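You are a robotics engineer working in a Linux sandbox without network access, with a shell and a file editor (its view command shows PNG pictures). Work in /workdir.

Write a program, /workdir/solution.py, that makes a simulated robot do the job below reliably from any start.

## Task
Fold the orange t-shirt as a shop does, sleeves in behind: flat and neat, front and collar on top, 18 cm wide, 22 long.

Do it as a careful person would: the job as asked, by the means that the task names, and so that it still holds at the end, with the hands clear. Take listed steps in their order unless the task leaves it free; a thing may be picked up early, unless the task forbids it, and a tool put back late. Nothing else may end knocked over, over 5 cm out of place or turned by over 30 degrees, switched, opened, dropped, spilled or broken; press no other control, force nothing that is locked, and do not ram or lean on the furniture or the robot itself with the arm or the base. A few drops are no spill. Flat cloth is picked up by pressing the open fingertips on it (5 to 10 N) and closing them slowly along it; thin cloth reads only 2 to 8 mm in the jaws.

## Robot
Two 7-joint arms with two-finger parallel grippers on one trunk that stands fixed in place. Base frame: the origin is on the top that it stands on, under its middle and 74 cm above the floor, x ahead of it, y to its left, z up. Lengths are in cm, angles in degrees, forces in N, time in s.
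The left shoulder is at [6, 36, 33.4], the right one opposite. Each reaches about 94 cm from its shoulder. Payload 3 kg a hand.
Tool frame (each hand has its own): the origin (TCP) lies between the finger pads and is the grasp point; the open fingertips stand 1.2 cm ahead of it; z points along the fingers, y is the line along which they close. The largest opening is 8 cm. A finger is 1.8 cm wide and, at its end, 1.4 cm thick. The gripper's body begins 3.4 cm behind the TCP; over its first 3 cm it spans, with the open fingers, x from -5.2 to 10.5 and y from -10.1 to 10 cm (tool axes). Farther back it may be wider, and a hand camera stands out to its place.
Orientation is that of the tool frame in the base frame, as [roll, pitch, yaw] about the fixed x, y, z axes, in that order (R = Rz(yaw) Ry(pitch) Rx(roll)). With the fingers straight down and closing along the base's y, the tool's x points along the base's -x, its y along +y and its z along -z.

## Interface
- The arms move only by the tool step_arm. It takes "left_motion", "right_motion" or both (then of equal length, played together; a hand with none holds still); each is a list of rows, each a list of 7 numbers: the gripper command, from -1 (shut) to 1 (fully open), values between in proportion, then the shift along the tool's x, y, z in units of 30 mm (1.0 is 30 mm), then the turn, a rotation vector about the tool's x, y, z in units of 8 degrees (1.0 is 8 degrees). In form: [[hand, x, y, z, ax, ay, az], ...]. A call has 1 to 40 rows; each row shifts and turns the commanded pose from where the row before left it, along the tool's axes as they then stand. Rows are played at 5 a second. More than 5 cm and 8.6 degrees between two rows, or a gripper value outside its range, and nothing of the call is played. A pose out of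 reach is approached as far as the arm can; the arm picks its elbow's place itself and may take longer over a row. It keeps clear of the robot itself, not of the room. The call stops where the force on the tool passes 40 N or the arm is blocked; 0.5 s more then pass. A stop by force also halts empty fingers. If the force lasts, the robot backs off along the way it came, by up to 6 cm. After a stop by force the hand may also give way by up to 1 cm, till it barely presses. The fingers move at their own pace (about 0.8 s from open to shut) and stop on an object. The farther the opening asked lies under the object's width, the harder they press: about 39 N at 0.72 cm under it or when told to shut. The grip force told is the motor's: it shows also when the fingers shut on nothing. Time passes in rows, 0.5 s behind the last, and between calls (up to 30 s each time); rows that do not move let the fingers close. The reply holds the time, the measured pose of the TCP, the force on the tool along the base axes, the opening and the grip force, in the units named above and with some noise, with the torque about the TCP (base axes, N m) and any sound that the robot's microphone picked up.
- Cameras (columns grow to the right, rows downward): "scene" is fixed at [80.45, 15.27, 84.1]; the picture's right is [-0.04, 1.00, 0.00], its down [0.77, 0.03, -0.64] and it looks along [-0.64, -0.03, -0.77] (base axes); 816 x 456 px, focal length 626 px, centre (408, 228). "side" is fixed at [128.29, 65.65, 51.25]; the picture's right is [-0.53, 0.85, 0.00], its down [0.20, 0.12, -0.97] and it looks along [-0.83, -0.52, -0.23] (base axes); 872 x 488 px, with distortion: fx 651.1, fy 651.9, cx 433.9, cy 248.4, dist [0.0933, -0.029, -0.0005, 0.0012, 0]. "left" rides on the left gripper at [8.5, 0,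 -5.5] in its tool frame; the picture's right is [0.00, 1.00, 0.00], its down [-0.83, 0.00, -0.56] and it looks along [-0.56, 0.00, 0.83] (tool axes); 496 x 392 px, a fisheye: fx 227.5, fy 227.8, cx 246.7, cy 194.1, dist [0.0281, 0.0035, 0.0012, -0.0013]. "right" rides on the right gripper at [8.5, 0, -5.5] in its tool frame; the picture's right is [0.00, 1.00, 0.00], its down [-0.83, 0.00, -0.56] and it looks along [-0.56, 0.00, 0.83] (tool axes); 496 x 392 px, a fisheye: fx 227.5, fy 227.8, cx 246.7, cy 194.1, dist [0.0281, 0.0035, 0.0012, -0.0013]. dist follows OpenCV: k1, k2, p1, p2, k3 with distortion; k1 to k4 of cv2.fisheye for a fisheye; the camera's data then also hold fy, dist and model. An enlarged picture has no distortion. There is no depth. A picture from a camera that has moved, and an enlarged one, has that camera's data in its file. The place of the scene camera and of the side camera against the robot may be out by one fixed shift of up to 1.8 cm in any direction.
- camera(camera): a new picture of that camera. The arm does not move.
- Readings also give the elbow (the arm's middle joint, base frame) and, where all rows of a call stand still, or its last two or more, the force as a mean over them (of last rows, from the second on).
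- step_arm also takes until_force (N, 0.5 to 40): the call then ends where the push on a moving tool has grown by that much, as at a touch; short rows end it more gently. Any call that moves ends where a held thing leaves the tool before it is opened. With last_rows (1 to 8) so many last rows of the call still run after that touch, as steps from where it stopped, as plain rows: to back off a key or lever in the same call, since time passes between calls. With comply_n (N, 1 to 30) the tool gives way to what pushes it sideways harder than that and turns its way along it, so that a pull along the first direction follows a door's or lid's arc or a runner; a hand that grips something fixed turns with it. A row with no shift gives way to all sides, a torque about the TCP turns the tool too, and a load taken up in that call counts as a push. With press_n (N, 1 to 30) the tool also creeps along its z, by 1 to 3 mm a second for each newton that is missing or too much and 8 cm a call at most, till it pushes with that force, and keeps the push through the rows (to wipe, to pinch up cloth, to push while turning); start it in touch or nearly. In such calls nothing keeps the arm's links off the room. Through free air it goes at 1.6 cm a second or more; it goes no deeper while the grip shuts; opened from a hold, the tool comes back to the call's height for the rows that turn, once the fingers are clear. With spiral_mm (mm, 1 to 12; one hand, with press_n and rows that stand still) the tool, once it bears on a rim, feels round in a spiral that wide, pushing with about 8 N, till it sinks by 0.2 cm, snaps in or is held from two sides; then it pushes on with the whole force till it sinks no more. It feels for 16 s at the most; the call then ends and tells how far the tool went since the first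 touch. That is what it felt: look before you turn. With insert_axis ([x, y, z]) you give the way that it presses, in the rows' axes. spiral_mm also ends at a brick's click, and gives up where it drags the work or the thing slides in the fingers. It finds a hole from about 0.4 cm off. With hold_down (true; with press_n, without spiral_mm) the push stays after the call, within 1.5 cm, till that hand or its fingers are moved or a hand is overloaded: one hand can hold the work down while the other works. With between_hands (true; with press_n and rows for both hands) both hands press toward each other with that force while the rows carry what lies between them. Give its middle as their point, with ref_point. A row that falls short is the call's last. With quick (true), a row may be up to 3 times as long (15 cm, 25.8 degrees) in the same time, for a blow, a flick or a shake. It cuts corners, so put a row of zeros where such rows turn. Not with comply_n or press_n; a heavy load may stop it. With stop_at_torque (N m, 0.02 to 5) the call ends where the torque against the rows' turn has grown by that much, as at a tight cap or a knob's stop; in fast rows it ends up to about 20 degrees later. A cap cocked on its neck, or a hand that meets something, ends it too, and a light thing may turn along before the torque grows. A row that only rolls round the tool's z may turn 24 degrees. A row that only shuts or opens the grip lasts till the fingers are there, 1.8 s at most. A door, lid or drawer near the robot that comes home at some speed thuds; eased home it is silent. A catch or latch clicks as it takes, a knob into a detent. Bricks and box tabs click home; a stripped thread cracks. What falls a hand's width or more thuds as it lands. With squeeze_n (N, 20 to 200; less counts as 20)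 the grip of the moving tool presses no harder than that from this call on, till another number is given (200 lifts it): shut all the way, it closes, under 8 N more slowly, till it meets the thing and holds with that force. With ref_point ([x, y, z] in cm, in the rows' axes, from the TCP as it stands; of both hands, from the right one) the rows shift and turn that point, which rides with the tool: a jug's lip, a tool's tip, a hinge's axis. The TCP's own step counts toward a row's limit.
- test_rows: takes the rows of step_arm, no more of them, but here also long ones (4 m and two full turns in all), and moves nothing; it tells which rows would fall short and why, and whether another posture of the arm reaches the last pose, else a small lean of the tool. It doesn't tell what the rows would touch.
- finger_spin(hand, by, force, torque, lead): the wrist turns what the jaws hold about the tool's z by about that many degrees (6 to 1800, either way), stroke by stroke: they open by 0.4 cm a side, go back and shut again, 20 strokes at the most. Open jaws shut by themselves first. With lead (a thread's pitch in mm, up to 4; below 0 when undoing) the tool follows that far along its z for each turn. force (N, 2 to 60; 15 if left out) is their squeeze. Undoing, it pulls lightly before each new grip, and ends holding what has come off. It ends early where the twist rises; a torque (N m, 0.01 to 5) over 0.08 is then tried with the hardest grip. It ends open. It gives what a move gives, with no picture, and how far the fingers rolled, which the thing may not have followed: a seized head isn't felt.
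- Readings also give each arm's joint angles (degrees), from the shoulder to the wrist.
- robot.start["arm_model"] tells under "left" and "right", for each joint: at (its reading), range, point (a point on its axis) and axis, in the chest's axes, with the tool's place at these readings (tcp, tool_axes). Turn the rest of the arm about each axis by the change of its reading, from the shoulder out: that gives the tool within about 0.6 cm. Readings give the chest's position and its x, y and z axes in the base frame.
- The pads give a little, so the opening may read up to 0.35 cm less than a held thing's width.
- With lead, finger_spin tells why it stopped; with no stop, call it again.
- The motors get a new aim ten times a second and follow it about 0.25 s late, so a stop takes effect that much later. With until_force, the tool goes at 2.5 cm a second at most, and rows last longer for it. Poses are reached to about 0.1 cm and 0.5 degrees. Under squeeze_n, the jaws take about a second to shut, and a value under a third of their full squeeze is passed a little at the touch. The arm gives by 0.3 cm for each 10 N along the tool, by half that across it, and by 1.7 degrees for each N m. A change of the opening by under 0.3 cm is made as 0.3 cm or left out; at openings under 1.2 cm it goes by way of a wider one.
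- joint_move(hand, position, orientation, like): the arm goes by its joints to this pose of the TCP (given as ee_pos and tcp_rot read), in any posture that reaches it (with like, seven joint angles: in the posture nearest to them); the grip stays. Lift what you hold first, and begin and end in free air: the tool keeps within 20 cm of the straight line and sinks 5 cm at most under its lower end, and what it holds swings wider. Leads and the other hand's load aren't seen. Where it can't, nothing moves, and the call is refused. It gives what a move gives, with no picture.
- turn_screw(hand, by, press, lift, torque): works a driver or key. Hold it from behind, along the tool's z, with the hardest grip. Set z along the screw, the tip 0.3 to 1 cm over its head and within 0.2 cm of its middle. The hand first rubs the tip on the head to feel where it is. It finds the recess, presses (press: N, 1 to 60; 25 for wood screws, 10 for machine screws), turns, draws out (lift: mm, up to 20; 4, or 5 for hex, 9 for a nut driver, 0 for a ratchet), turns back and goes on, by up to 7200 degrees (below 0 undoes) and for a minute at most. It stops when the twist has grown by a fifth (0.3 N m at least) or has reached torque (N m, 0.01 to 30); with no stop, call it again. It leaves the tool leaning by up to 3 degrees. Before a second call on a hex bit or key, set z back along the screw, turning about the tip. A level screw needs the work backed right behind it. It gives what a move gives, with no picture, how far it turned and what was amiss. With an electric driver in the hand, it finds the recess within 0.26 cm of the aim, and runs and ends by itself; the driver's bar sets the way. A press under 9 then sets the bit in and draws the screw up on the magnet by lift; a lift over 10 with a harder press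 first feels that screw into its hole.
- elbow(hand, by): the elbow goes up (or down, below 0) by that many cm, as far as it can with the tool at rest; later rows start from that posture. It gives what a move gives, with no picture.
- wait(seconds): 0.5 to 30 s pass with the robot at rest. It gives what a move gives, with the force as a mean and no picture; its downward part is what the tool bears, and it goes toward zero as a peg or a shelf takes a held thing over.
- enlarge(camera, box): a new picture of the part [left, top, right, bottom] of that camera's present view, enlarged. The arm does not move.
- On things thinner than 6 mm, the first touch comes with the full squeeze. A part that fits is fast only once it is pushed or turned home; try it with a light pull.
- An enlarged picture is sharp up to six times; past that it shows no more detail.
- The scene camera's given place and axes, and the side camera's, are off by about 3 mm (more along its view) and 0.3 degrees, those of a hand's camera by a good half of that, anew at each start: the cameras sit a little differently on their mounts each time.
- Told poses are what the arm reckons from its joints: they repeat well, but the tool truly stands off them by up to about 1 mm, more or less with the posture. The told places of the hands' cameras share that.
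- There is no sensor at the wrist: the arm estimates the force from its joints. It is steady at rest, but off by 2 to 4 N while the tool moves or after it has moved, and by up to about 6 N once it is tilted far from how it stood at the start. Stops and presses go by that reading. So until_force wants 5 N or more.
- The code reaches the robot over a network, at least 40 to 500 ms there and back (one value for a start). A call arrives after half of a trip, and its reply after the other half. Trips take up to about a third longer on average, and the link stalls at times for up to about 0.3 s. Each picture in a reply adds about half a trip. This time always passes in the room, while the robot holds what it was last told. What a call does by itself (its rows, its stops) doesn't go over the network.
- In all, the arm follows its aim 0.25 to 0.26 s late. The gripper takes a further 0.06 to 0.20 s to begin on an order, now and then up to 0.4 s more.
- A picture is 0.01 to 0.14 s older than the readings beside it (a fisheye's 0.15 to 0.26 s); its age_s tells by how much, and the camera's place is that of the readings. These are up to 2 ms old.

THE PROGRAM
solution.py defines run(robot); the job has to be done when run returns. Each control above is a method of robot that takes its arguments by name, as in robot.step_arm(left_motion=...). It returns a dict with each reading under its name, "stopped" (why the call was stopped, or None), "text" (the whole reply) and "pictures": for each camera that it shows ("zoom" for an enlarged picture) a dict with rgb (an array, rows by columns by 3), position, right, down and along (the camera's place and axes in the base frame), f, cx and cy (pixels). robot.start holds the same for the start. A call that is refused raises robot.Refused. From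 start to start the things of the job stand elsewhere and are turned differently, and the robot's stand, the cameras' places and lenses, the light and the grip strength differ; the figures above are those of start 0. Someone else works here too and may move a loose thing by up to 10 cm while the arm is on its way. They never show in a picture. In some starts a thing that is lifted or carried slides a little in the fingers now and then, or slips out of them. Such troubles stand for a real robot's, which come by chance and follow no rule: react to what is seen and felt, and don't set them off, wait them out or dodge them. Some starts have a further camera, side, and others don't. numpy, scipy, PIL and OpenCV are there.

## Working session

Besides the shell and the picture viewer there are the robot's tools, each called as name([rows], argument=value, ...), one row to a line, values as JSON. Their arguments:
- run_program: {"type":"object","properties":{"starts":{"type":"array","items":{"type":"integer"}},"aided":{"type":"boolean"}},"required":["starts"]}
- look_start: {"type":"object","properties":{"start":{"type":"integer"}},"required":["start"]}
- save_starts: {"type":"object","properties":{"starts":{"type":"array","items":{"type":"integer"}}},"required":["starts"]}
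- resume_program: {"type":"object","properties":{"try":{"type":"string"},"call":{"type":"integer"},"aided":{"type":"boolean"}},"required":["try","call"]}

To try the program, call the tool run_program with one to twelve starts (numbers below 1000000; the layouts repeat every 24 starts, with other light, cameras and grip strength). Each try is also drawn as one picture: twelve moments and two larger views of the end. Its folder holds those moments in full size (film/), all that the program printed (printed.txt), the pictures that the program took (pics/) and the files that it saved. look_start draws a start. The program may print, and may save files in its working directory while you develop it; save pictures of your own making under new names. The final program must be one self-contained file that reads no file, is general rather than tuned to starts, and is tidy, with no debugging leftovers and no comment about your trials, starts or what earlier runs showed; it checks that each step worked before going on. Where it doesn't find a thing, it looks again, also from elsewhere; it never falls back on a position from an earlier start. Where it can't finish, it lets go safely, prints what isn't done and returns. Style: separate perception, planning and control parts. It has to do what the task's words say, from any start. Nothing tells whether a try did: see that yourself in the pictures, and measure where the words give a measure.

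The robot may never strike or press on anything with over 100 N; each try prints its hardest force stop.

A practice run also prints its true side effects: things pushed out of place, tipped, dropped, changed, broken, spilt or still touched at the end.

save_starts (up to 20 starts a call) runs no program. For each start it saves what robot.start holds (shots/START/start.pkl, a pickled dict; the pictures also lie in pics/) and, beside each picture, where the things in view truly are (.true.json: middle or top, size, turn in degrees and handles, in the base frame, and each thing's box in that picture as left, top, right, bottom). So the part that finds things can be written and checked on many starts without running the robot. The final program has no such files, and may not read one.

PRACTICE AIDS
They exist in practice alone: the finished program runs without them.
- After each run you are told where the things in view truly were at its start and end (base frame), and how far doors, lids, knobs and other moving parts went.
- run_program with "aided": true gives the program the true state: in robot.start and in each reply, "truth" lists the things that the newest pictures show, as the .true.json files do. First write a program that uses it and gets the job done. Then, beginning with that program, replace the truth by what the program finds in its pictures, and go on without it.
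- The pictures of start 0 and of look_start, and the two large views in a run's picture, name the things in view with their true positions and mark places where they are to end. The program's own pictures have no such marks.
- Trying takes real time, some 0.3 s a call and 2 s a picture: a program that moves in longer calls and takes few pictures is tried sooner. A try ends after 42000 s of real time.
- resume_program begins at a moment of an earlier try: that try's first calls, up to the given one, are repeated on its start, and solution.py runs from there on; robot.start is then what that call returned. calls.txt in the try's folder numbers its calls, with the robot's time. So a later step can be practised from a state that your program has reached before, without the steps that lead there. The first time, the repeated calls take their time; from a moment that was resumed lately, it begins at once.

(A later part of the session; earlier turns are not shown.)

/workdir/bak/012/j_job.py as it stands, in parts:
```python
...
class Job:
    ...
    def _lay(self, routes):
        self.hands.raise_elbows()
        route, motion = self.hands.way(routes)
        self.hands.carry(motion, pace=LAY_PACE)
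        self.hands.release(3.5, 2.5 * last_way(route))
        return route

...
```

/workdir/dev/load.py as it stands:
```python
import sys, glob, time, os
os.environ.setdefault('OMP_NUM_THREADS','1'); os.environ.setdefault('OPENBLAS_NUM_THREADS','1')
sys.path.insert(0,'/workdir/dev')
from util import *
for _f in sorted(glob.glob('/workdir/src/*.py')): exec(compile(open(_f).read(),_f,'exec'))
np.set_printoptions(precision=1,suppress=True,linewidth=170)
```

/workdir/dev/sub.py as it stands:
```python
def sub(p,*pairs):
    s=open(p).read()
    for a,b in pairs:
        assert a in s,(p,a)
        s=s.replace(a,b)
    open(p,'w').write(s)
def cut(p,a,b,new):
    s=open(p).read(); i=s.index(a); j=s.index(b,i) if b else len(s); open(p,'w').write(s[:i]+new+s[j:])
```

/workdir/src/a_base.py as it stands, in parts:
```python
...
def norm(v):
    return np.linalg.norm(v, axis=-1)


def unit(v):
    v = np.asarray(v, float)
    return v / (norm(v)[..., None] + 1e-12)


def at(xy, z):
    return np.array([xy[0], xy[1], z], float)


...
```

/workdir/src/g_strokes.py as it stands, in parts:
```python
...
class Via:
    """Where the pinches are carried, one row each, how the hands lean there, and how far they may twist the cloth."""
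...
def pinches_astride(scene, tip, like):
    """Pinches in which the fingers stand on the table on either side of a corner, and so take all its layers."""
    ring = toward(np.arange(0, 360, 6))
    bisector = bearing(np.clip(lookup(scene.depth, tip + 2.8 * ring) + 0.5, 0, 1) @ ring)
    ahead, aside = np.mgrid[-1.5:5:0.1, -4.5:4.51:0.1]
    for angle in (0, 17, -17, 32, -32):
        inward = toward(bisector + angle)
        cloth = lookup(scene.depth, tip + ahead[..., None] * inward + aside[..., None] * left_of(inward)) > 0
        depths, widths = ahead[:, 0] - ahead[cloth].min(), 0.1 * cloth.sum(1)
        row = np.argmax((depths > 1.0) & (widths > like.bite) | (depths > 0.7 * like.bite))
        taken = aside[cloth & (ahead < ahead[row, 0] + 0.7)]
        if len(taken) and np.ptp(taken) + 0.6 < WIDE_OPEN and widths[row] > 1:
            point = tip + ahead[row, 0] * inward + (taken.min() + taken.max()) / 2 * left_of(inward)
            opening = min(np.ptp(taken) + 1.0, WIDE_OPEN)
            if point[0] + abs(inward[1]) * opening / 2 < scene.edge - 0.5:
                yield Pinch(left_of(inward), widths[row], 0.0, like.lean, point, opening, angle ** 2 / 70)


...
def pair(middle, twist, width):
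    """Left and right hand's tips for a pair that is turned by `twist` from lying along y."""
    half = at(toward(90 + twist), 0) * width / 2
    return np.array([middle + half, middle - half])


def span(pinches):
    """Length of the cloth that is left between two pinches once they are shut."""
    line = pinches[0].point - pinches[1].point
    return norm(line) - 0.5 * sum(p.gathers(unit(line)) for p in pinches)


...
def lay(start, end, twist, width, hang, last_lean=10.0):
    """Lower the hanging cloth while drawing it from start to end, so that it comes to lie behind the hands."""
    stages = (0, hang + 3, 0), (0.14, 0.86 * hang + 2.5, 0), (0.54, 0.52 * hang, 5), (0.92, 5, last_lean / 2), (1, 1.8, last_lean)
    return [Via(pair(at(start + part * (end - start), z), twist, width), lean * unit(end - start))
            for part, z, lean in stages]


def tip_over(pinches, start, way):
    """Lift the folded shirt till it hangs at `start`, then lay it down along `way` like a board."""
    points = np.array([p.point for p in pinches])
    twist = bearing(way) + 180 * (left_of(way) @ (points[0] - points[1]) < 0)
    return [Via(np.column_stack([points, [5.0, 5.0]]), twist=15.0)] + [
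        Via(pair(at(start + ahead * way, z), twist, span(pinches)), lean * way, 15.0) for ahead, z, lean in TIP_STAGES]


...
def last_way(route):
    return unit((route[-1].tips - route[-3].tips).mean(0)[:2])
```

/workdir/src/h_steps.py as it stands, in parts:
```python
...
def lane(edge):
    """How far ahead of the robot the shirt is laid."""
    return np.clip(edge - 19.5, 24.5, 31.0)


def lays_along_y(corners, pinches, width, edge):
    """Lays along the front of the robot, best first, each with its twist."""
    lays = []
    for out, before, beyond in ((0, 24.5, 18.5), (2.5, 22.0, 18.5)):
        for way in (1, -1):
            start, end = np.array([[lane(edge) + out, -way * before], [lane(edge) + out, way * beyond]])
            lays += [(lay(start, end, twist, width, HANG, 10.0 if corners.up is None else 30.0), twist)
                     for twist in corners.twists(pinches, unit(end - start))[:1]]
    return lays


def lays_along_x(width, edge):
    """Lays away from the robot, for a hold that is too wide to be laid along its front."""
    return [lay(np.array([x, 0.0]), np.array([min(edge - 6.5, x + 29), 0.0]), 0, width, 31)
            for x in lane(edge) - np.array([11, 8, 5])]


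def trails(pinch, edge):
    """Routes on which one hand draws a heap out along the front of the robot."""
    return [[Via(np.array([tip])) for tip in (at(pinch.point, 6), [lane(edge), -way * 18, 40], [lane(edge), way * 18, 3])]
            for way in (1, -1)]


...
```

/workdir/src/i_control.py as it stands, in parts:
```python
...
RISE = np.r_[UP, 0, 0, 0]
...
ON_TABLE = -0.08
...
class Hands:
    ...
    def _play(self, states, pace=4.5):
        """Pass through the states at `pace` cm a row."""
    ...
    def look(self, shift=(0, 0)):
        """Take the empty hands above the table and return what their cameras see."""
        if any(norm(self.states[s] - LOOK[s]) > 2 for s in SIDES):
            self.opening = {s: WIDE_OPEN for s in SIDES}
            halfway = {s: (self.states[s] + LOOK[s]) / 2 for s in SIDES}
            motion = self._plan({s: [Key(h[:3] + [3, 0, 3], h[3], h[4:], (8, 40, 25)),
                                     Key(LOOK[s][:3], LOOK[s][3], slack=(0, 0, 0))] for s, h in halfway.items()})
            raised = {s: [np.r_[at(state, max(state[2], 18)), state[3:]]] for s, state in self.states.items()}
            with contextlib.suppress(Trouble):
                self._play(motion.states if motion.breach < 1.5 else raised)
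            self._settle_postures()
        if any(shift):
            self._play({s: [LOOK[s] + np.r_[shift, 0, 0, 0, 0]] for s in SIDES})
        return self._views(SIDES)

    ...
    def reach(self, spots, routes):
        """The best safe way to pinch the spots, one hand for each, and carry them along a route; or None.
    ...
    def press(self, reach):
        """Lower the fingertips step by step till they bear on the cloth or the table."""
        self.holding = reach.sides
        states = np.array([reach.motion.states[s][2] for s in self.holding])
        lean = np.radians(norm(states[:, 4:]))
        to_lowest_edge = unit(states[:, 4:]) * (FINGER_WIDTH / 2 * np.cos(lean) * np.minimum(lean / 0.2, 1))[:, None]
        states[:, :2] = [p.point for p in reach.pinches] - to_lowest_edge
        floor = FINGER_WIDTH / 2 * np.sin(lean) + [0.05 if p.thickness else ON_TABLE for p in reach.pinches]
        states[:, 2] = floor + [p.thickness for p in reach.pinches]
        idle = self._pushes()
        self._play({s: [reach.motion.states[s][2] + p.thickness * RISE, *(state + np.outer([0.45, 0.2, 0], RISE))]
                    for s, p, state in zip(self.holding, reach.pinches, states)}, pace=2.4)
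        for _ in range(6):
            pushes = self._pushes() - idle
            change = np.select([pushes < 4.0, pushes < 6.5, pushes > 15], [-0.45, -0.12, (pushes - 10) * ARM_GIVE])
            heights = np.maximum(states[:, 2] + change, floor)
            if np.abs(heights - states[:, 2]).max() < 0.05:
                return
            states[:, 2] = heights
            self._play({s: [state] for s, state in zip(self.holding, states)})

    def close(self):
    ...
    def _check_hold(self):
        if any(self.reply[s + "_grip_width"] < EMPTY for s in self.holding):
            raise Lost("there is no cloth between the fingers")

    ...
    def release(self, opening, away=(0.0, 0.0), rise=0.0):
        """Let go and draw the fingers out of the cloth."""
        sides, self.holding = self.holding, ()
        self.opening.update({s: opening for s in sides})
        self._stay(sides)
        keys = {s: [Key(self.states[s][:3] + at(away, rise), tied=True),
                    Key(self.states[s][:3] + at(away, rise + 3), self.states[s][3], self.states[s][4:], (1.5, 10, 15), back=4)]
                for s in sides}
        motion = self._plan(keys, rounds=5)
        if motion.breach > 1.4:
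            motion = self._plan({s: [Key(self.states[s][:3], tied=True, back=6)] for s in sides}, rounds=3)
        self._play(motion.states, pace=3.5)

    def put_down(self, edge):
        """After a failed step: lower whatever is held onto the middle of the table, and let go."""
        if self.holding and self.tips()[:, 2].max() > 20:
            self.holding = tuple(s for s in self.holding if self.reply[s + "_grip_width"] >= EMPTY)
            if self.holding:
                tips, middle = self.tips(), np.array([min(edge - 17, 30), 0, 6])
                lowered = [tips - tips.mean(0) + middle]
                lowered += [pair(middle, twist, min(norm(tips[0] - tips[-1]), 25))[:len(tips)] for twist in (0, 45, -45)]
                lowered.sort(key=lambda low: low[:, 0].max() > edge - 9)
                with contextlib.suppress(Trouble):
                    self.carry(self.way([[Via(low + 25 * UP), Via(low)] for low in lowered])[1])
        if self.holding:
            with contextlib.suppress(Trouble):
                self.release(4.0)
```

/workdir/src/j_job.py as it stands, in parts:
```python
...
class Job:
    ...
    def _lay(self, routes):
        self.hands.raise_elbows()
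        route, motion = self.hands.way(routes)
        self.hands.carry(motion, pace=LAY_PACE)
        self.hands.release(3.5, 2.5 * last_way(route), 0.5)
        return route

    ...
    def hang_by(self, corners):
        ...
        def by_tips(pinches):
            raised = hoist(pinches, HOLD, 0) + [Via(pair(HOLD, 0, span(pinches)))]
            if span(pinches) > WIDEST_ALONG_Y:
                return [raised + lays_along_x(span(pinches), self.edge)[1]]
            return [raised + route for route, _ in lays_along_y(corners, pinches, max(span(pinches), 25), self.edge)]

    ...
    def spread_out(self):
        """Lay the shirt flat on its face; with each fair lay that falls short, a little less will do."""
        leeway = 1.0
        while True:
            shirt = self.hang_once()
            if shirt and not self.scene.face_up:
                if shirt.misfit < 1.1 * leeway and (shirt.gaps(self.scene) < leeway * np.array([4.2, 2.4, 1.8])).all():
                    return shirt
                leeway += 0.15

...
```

```bash
cd /workdir && python3 dev/story.py '015_*' | sed "s/{'HEM.*}//; s/^ #[0-9]* / /; s/hang [0-9]*//; s/\/50.0//; s/there is no cloth between the fingers/lost/" | tr '\n' '|' | sed 's/== 015_start/\n/g' | tr -s ' ' | cut -c1-520
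```

```text
74 tips| T24 l0.3 r0.43 w=30.5 tips| T990 l0.49 r0.42 w=46.8 tips| T1751 l0.57 r0.36 w=41.3 HEM| T2397 l0.23 r0.33 w=None/29.2 ->0.9 [4.7 0.6 0.5] HEM| T2901 l0.35 r0.31 w=None/28.8 ->0.8 [4.5 1.5 1.1]| T3344 fold 6 l0.36 r0.49| T3731 fold 7 r0.33 ->side 1 0.9 [3.5, 6.3, 0.1, 0.1]| T3962 fold 8 l0.29 r0.68 !over the shirt has lost its shape !GUARD T 4336|
77 tips| T22 l0.51 r0.76 w=33.0 tips| T928 l0.64 r0.28 w=44.6 HEM| T1504 !stopped in row 6 right hand: the force on the tool passed it HEM| T1634 !stopped in row 6 right hand: the force on the tool passed it HEM| T1771 l0.35 r0.18 w=None/29.6 ->0.5 [6. 1.4 0.7] HEM^| T2240 l0.35 r0.3 w=None/29.5 ->1.0 [7.8 2.1 1.4] HEM| T2715 l0.41 r0.51 w=None/28.8 ->1.0 [6. 2.9 1.2] HEM| T3351 l0.35 r0.39 w=None/29.5 tips| T3995 l0.28 r0.39 w=45.0 !GUARD T 4580|
78 tips| T19 l0.48 r0.81 w=23.6 HEM| T1103 NOWAY tips| T1103 l0.81 r0.37 w=36.7 tips| T2073 l0.74 r0.33 w=22.8 tips| T2675 l0.3 r0.41 w=33.5 tips| T3157 l0.44 r0.74 w=22.6 tips| T3990 l0.44 r0.3 w=26.2 !GUARD T 4713|
80 tips| T19 l0.32 w=44.1 tips| T877 l0.32 r0.51 w=46.7 tips| T1419 l0.26 r0.48 w=46.2 HEM| T1908 l0.35 r0.19 w=None/28.9 ->0.4 [3. 0.7 0.9] HEM^| T2246 l0.45 r0.26 w=None/29.7 ->0.8 [6.1 1.2 0.6] HEM| T2742 l0.38 r0.64 w=None/29.1 ->0.6 [7.8 1. 0.8] HEM| T3336 l0.35 r0.45 w=None/29.0 ->0.7 [6.2 1.1 1. ] HEM| T3904 l0.32 r0.42 w=None/29.9 ->0.7 [6.5 1.2 1.1] !GUARD T 4398|
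82 tips| T19 l0.59 r0.42 w=27.1 tips| T1053 !stopped in row 1 right hand: the force on the tool passed it tips| T1412 !stopped in row 6 left hand: the force on the tool passed its tips| T1700 l1.19 w=39.6 tips| T2198 l0.35 r0.7 w=44.9 HEM| T2992 l0.35 r0.28 w=None/29.1 ->0.6 [6.4 0.3 1.9] HEM| T3476 l0.56 r0.38 w=None/28.8 ->0.4 [7.4 1.1 0.7] HEM| T4017 l0.7 r0.35 w=None/29.4 ->0.4 [8.7 0.9 0.8] !GUARD T 4585|
83 tips| T27 l0.37 r0.45 w=42.5 HEM| T934 !stopped in row 6 right hand: the force on the tool passed it HEM| T1066 l0.18 r0.26 w=None/28.9 ->0.8 [3.1 1.1 1.2]| T1479 fold 4 l0.37 r0.35 ->side 1 0.7 [6.2, 6.0, 0.2, 0.3]| T1734 fold 5 l0.25 r0.39 ->side -1 1.4 [-1.9, 0.1, 0.1, 0.0]| T2056 fold 6 NOWAY !over the end of the shirt is out of reach tips| T2122 r0.45 w=44.8 tips| T2598 l0.65 r0.4 w=38.0 tips| T3210 l0.36 r0.41 w=48.4 HEM| T3808 !stopped in row 1 right hand: the force on the tool passed it HEM| T3965 l0.28 
84 tips| T19 l0.48 r0.38 w=34.1 tips| T958 l0.67 r0.22 w=30.6 tips| T1705 l0.29 r1.38 w=45.1 tips| T2081 l0.48 r0.48 w=29.5 tips| T2646 NOWAY tips| T2646 NOWAY tips| T2646 l0.45 r0.45 w=41.2 tips| T3211 l1.34 r0.32 w=45.0 HEM| T3771 r0.29 w=None/28.2 ->0.5 [4.3 1.1 1.1] !GUARD T 4213|
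89 tips| T21 l0.41 r0.32 w=25.3 tips| T911 l0.43 r0.38 w=None HEM| T1420 l0.2 r0.23 w=None/29.9 ->0.7 [3.6 1.2 1. ]| T1794 fold 4 l0.43 r0.64 ->side 1 0.5 [6.5, 5.9, 0.3, 0.3]| T2141 fold 5 !stopped in row 1 left hand: the force on the tool passed its| T2285 fold 6 !stopped in row 6 right hand: the force on the tool passed it| T2429 fold 7 l0.29 r0.49| T2852 fold 8 l0.38 !over a side of the shirt does not stay folded tips| T3163 l0.72 r0.49 w=15.2 tips| T3800 l0.55 r0.52 w=32.9 ->1.7 [7.5 3.1 0.6] !GUARD T 4623|
91 tips| T19 l0.37 r0.93 w=22.0 tips| T1389 l0.33 r0.52 w=30.8 tips| T2177 l0.41 w=47.8 tips| T2817 l0.67 r0.3 w=31.7 tips| T3443 l0.26 r0.48 w=33.6 tips| T4050 l0.44 r0.33 w=46.4 !GUARD T 4553|
92 tips| T25 l0.72 r0.23 w=41.5 tips| T1031 l0.23 r0.42 w=45.4 HEM| T1597 l0.15 r0.23 !stopped in row 10 left hand: the held thing left the tool; t tips| T2012 l0.42 r0.53 w=36.3 tips| T2718 l0.61 r0.65 w=38.8 tips| T3456 l0.57 r0.61 w=25.8 !GUARD T 4267|
93 tips| T18 l0.41 r0.41 w=39.1 tips| T905 l0.38 w=30.8 HEM^| T1524 l0.3 r0.54 w=None/27.1 ->0.9 [5.7 3.5 0.5] HEM| T2063 l0.43 r0.46 w=26.5/29.4 tips| T2733 l0.51 r0.41 w=33.1 tips| T3299 r0.62 w=24.6 ->2.1 [8.4 3. 6.9] HEM| T4134 !the shirt seems to have been moved HEM| T4176 l0.46 r0.84 w=28.2/29.2 !GUARD T 4808|
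95 tips| T22 l0.3 r0.44 !an arm fell short of its goal tips| T370 l0.34 r0.6 w=22.6 tips| T1261 l0.47 r0.39 w=44.6 tips| T1881 l0.6 r0.68 w=25.6 tips| T2631 l0.49 r0.49 w=37.6 tips| T3258 l0.72 r0.33 w=None tips| T3816 l0.45 r0.27 w=40.1 !GUARD T 4466|
```

```bash
cd /workdir
MARK=1 RUN=015 python3 dev/zoom.py 6 260 74:1~3 80:1~5 84:1~7 91:1~7 95:2~6 92:1 83:6
```

```text
(no output)
```

View /workdir/tmp/s.jpg

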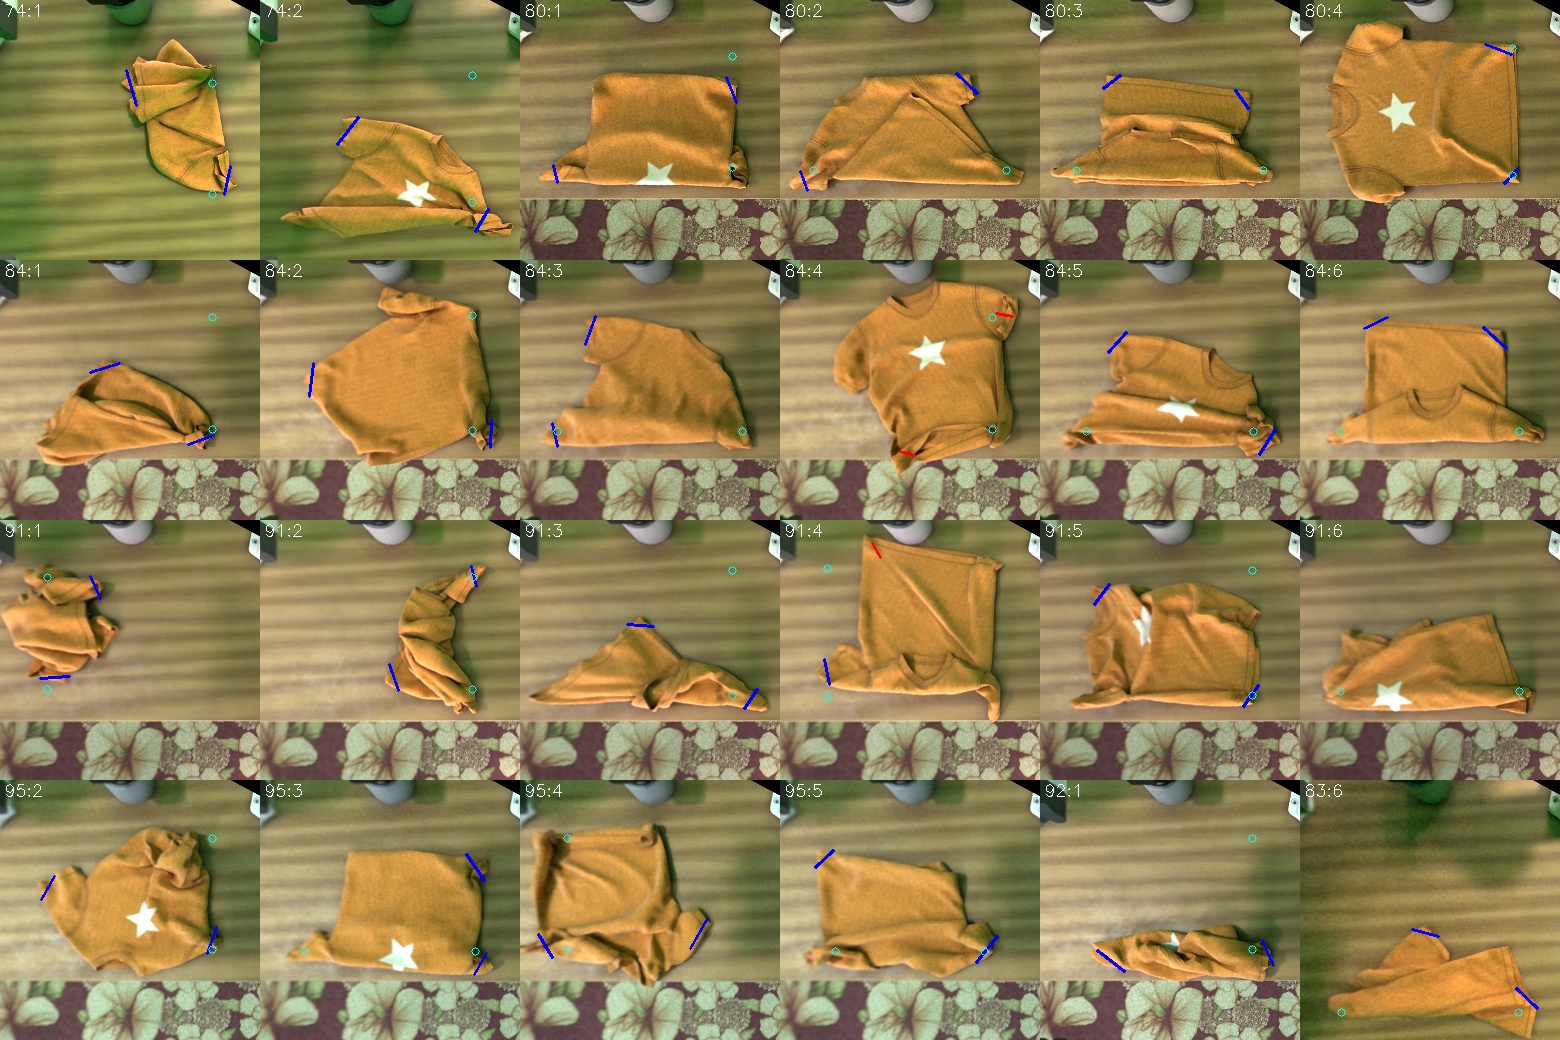

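```bash
cd /workdir; MARK=1 RUN=015 python3 dev/zoom.py 4 370 82:-4~ 80:5~7 84:7 77:5; for s in 77 82 83 89; do grep -A2 "stop=stopped in row 6" runs/015_start$s/log.txt | sed 's/q=.*//; s/step_arm.*row 6//; s/: the force on the tool passed its limit//; s/(the.*//' | tr -s ' ' | tr '\n' ' ' | sed 's/ -- /\n/g'; echo; done
```

```text
 #55 (right hand) at 40 N   l p=[23.68, 18.47, 1.46] F=[0.0, 0.4, 1.0] w=5.5   r p=[17.63, -9.05, 1.4] F=[1.3, 0.7, 0.8] w=4.99 
 #69 (right hand) at 41 N   l p=[24.04, 18.31, 1.55] F=[0.9, -0.7, 9.7] w=5.59   r p=[17.51, -9.02, 1.39] F=[0.8, 0.6, 0.8] w=4.6  
 #48 (left hand) at 40 N   l p=[21.52, 16.34, 1.43] F=[-0.9, 0.4, -1.0] w=5.49   r p=[34.52, -17.15, 1.42] F=[-1.0, -1.2, 1.6] w=7.98  
 #32 (right hand) at 58 N   l p=[25.84, 15.32, 1.53] F=[-0.7, -0.7, 0.0] w=6.0   r p=[23.45, -14.43, 1.39] F=[-2.4, 0.6, 1.6] w=6.25  
 #101 (right hand) at 51 N   l p=[17.34, 18.93, 1.52] F=[-0.4, 0.7, 1.5] w=5.25   r p=[14.85, -15.3, 1.59] F=[1.1, 0.3, 6.5] w=6.67  
```

View /workdir/tmp/s.jpg

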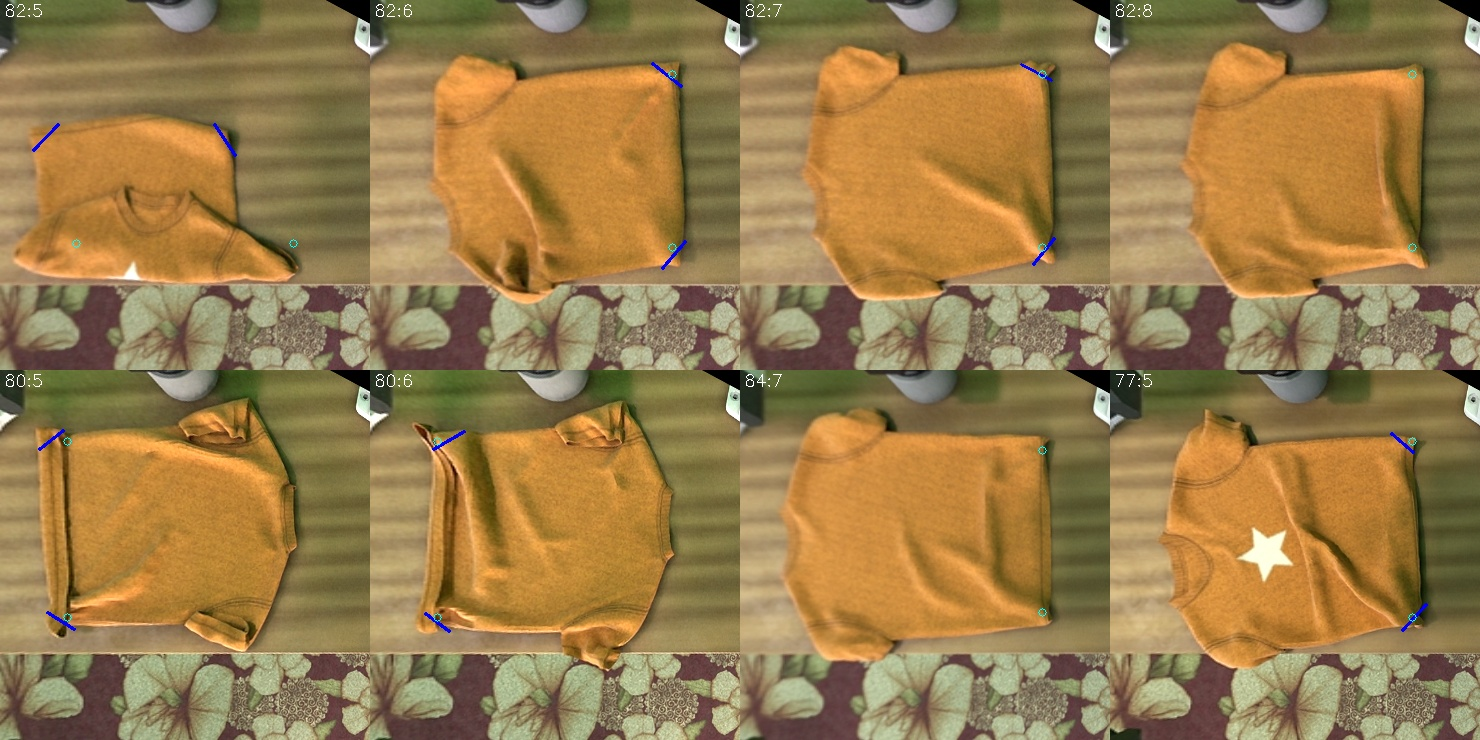

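```bash
cd /workdir
python3 - <<'EOF'
exec(open('dev/sub.py').read())
cut('src/g_strokes.py','    stages = (0, hang + 3, 0)','def tip_over','''    way, room = unit(end - start), norm(end - start)
    stages = ((0, hang + 3, 0), (0.04, hang, 0), (0.21, 0.84 * hang, 0), (0.56, 0.5 * hang, 5),
              (0.9, 4.5, last_lean / 2), (1, 1.4, last_lean))
    return [Via(pair(at(start + min(part * max(room, 1.05 * hang), room) * way, z), twist, width), lean * way)
            for part, z, lean in stages]


''')
sub('src/g_strokes.py',('route[-3].tips','route[-4].tips'),('opening = min(np.ptp(taken) + 1.0','opening = min(np.ptp(taken) + 1.4'))
sub('src/h_steps.py',('((0, 24.5, 18.5), (2.5, 22.0, 18.5))','((0, 24.5, 22.0), (2.5, 23.0, 22.0))'),
 ('start, end = np.array([[lane(edge) + out, -way * before], [lane(edge) + out, way * beyond]])','start, end = np.array([[lane(edge) + out, -way * before], [lane(edge + 2.5), way * beyond]])'),
 ('np.array([min(edge - 6.5, x + 29), 0.0]), 0, width, 31)','np.array([min(edge - 5.0, x + 33), 0.0]), 0, width, 36)'),
 ('for x in lane(edge) - np.array([11, 8, 5])]','for x in (12.5, 14.5, 17.5, 20.5)]'),
 ('(at(pinch.point, 6), [lane(edge), -way * 18, 40], [lane(edge), way * 18, 3])]\n            for way in (1, -1)]','(at(pinch.point, 6), *([lane(edge), way * y, z] for y, z in stages))]\n            for way in (1, -1)]'),
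 ('    return [[Via(np.array([tip]))','    stages = (-18, 40), (0, 21), (18, 3)\n    return [[Via(np.array([tip]))'))
sub('src/j_job.py',('2.5 * last_way(route), 0.5)','2.5 * last_way(route))'),('[4.2, 2.4, 1.8]','[6.3, 2.6, 2.0]'),('lays_along_x(span(pinches), self.edge)[1]','lays_along_x(span(pinches), self.edge)[2]'))
sub('src/i_control.py',('''        self._play({s: [reach.motion.states[s][2] + p.thickness * RISE, *(state + np.outer([0.45, 0.2, 0], RISE))]
                    for s, p, state in zip(self.holding, reach.pinches, states)}, pace=2.4)
''','''        self._touch({s: [reach.motion.states[s][2] + p.thickness * RISE, *(state + np.outer([0.45, 0.2, 0], RISE))]
                     for s, p, state in zip(self.holding, reach.pinches, states)})
'''),('''            self._play({s: [state] for s, state in zip(self.holding, states)})
''','''            self._touch({s: [state] for s, state in zip(self.holding, states)})

    def _touch(self, states):
        """Go down through the states; a stop by force just short of the last one is the touch that was sought."""
        try:
            self._play(states, pace=2.4)
        except Trouble:
            if any(norm(self.states[s][:3] - path[-1][:3]) > 0.8 for s, path in states.items()):
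                raise
'''),('''        self._play(motion.states, pace=3.5)
''','''        with contextlib.suppress(Trouble):
            self._play(motion.states, pace=3.5)
'''),('''        if self.holding:
            with contextlib.suppress(Trouble):
                self.release(4.0)''','''        if self.holding:
            self.release(4.0)'''))
EOF
MARK=1 python3 dev/zoom.py 5 300 015_start74:5~9 015_start83:5 015_start89:4 015_start89:6~9 015_start83:4 013_start57:7~11
```

```text
(no output)
```

View /workdir/tmp/s.jpg

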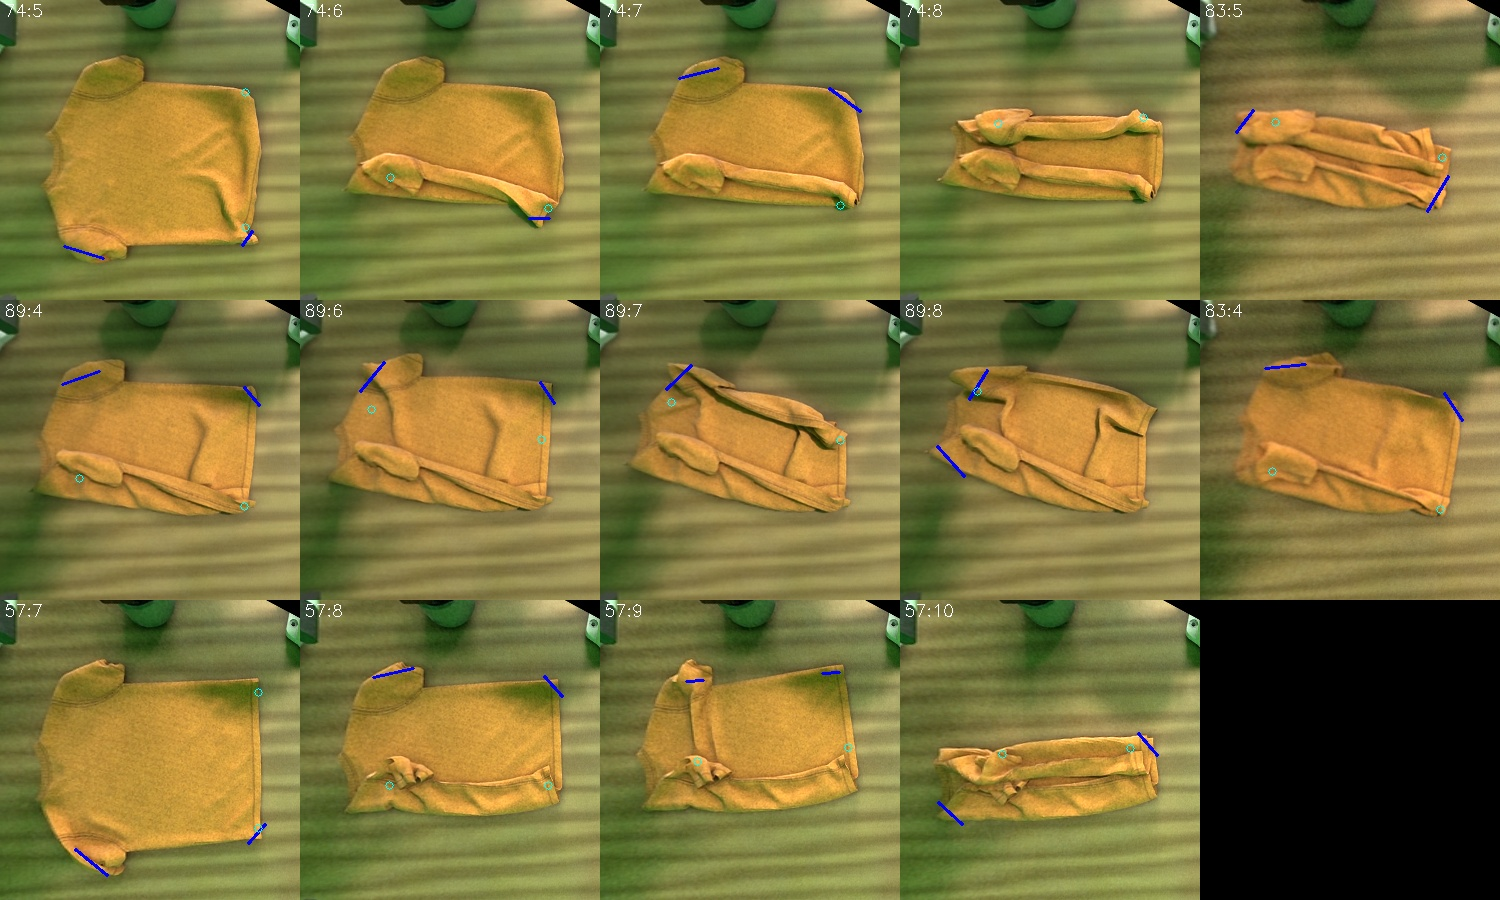

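```bash
cd /workdir && ls && wc -l src/*.py && cat build.sh && ls dev | head -80
```

```text
__pycache__
bak
build.sh
dev
pics
runs
shots
solution.py
src
start0
tmp
   70 src/a_base.py
   69 src/b_view.py
  188 src/c_scene.py
  139 src/d_shirt.py
   48 src/e_arm.py
  160 src/f_motion.py
  130 src/g_strokes.py
  134 src/h_steps.py
  316 src/i_control.py
  203 src/j_job.py
 1457 total
#!/bin/sh
# build.sh [extra dev files]: joins src (and the dev files) into solution.py
cd /workdir; cat src/*.py "$@" > solution.py; python3 -m py_compile solution.py && wc -l solution.py
all_looks.py
brief.py
cam.py
creases.py
ctl0.py
draw.py
e1.py
e2.py
e3.py
e4.py
gap.py
grips.py
heap.npy
held.py
kin.py
load.py
logged.py
looks.py
mkvar.py
mock.py
old_g.txt
old_h.txt
sheet.py
story.py
sub.py
util.py
v12.py
v14.py
why.py
x1.py
x2.py
x3.py
x4.py
x5.py
zoom.py
```

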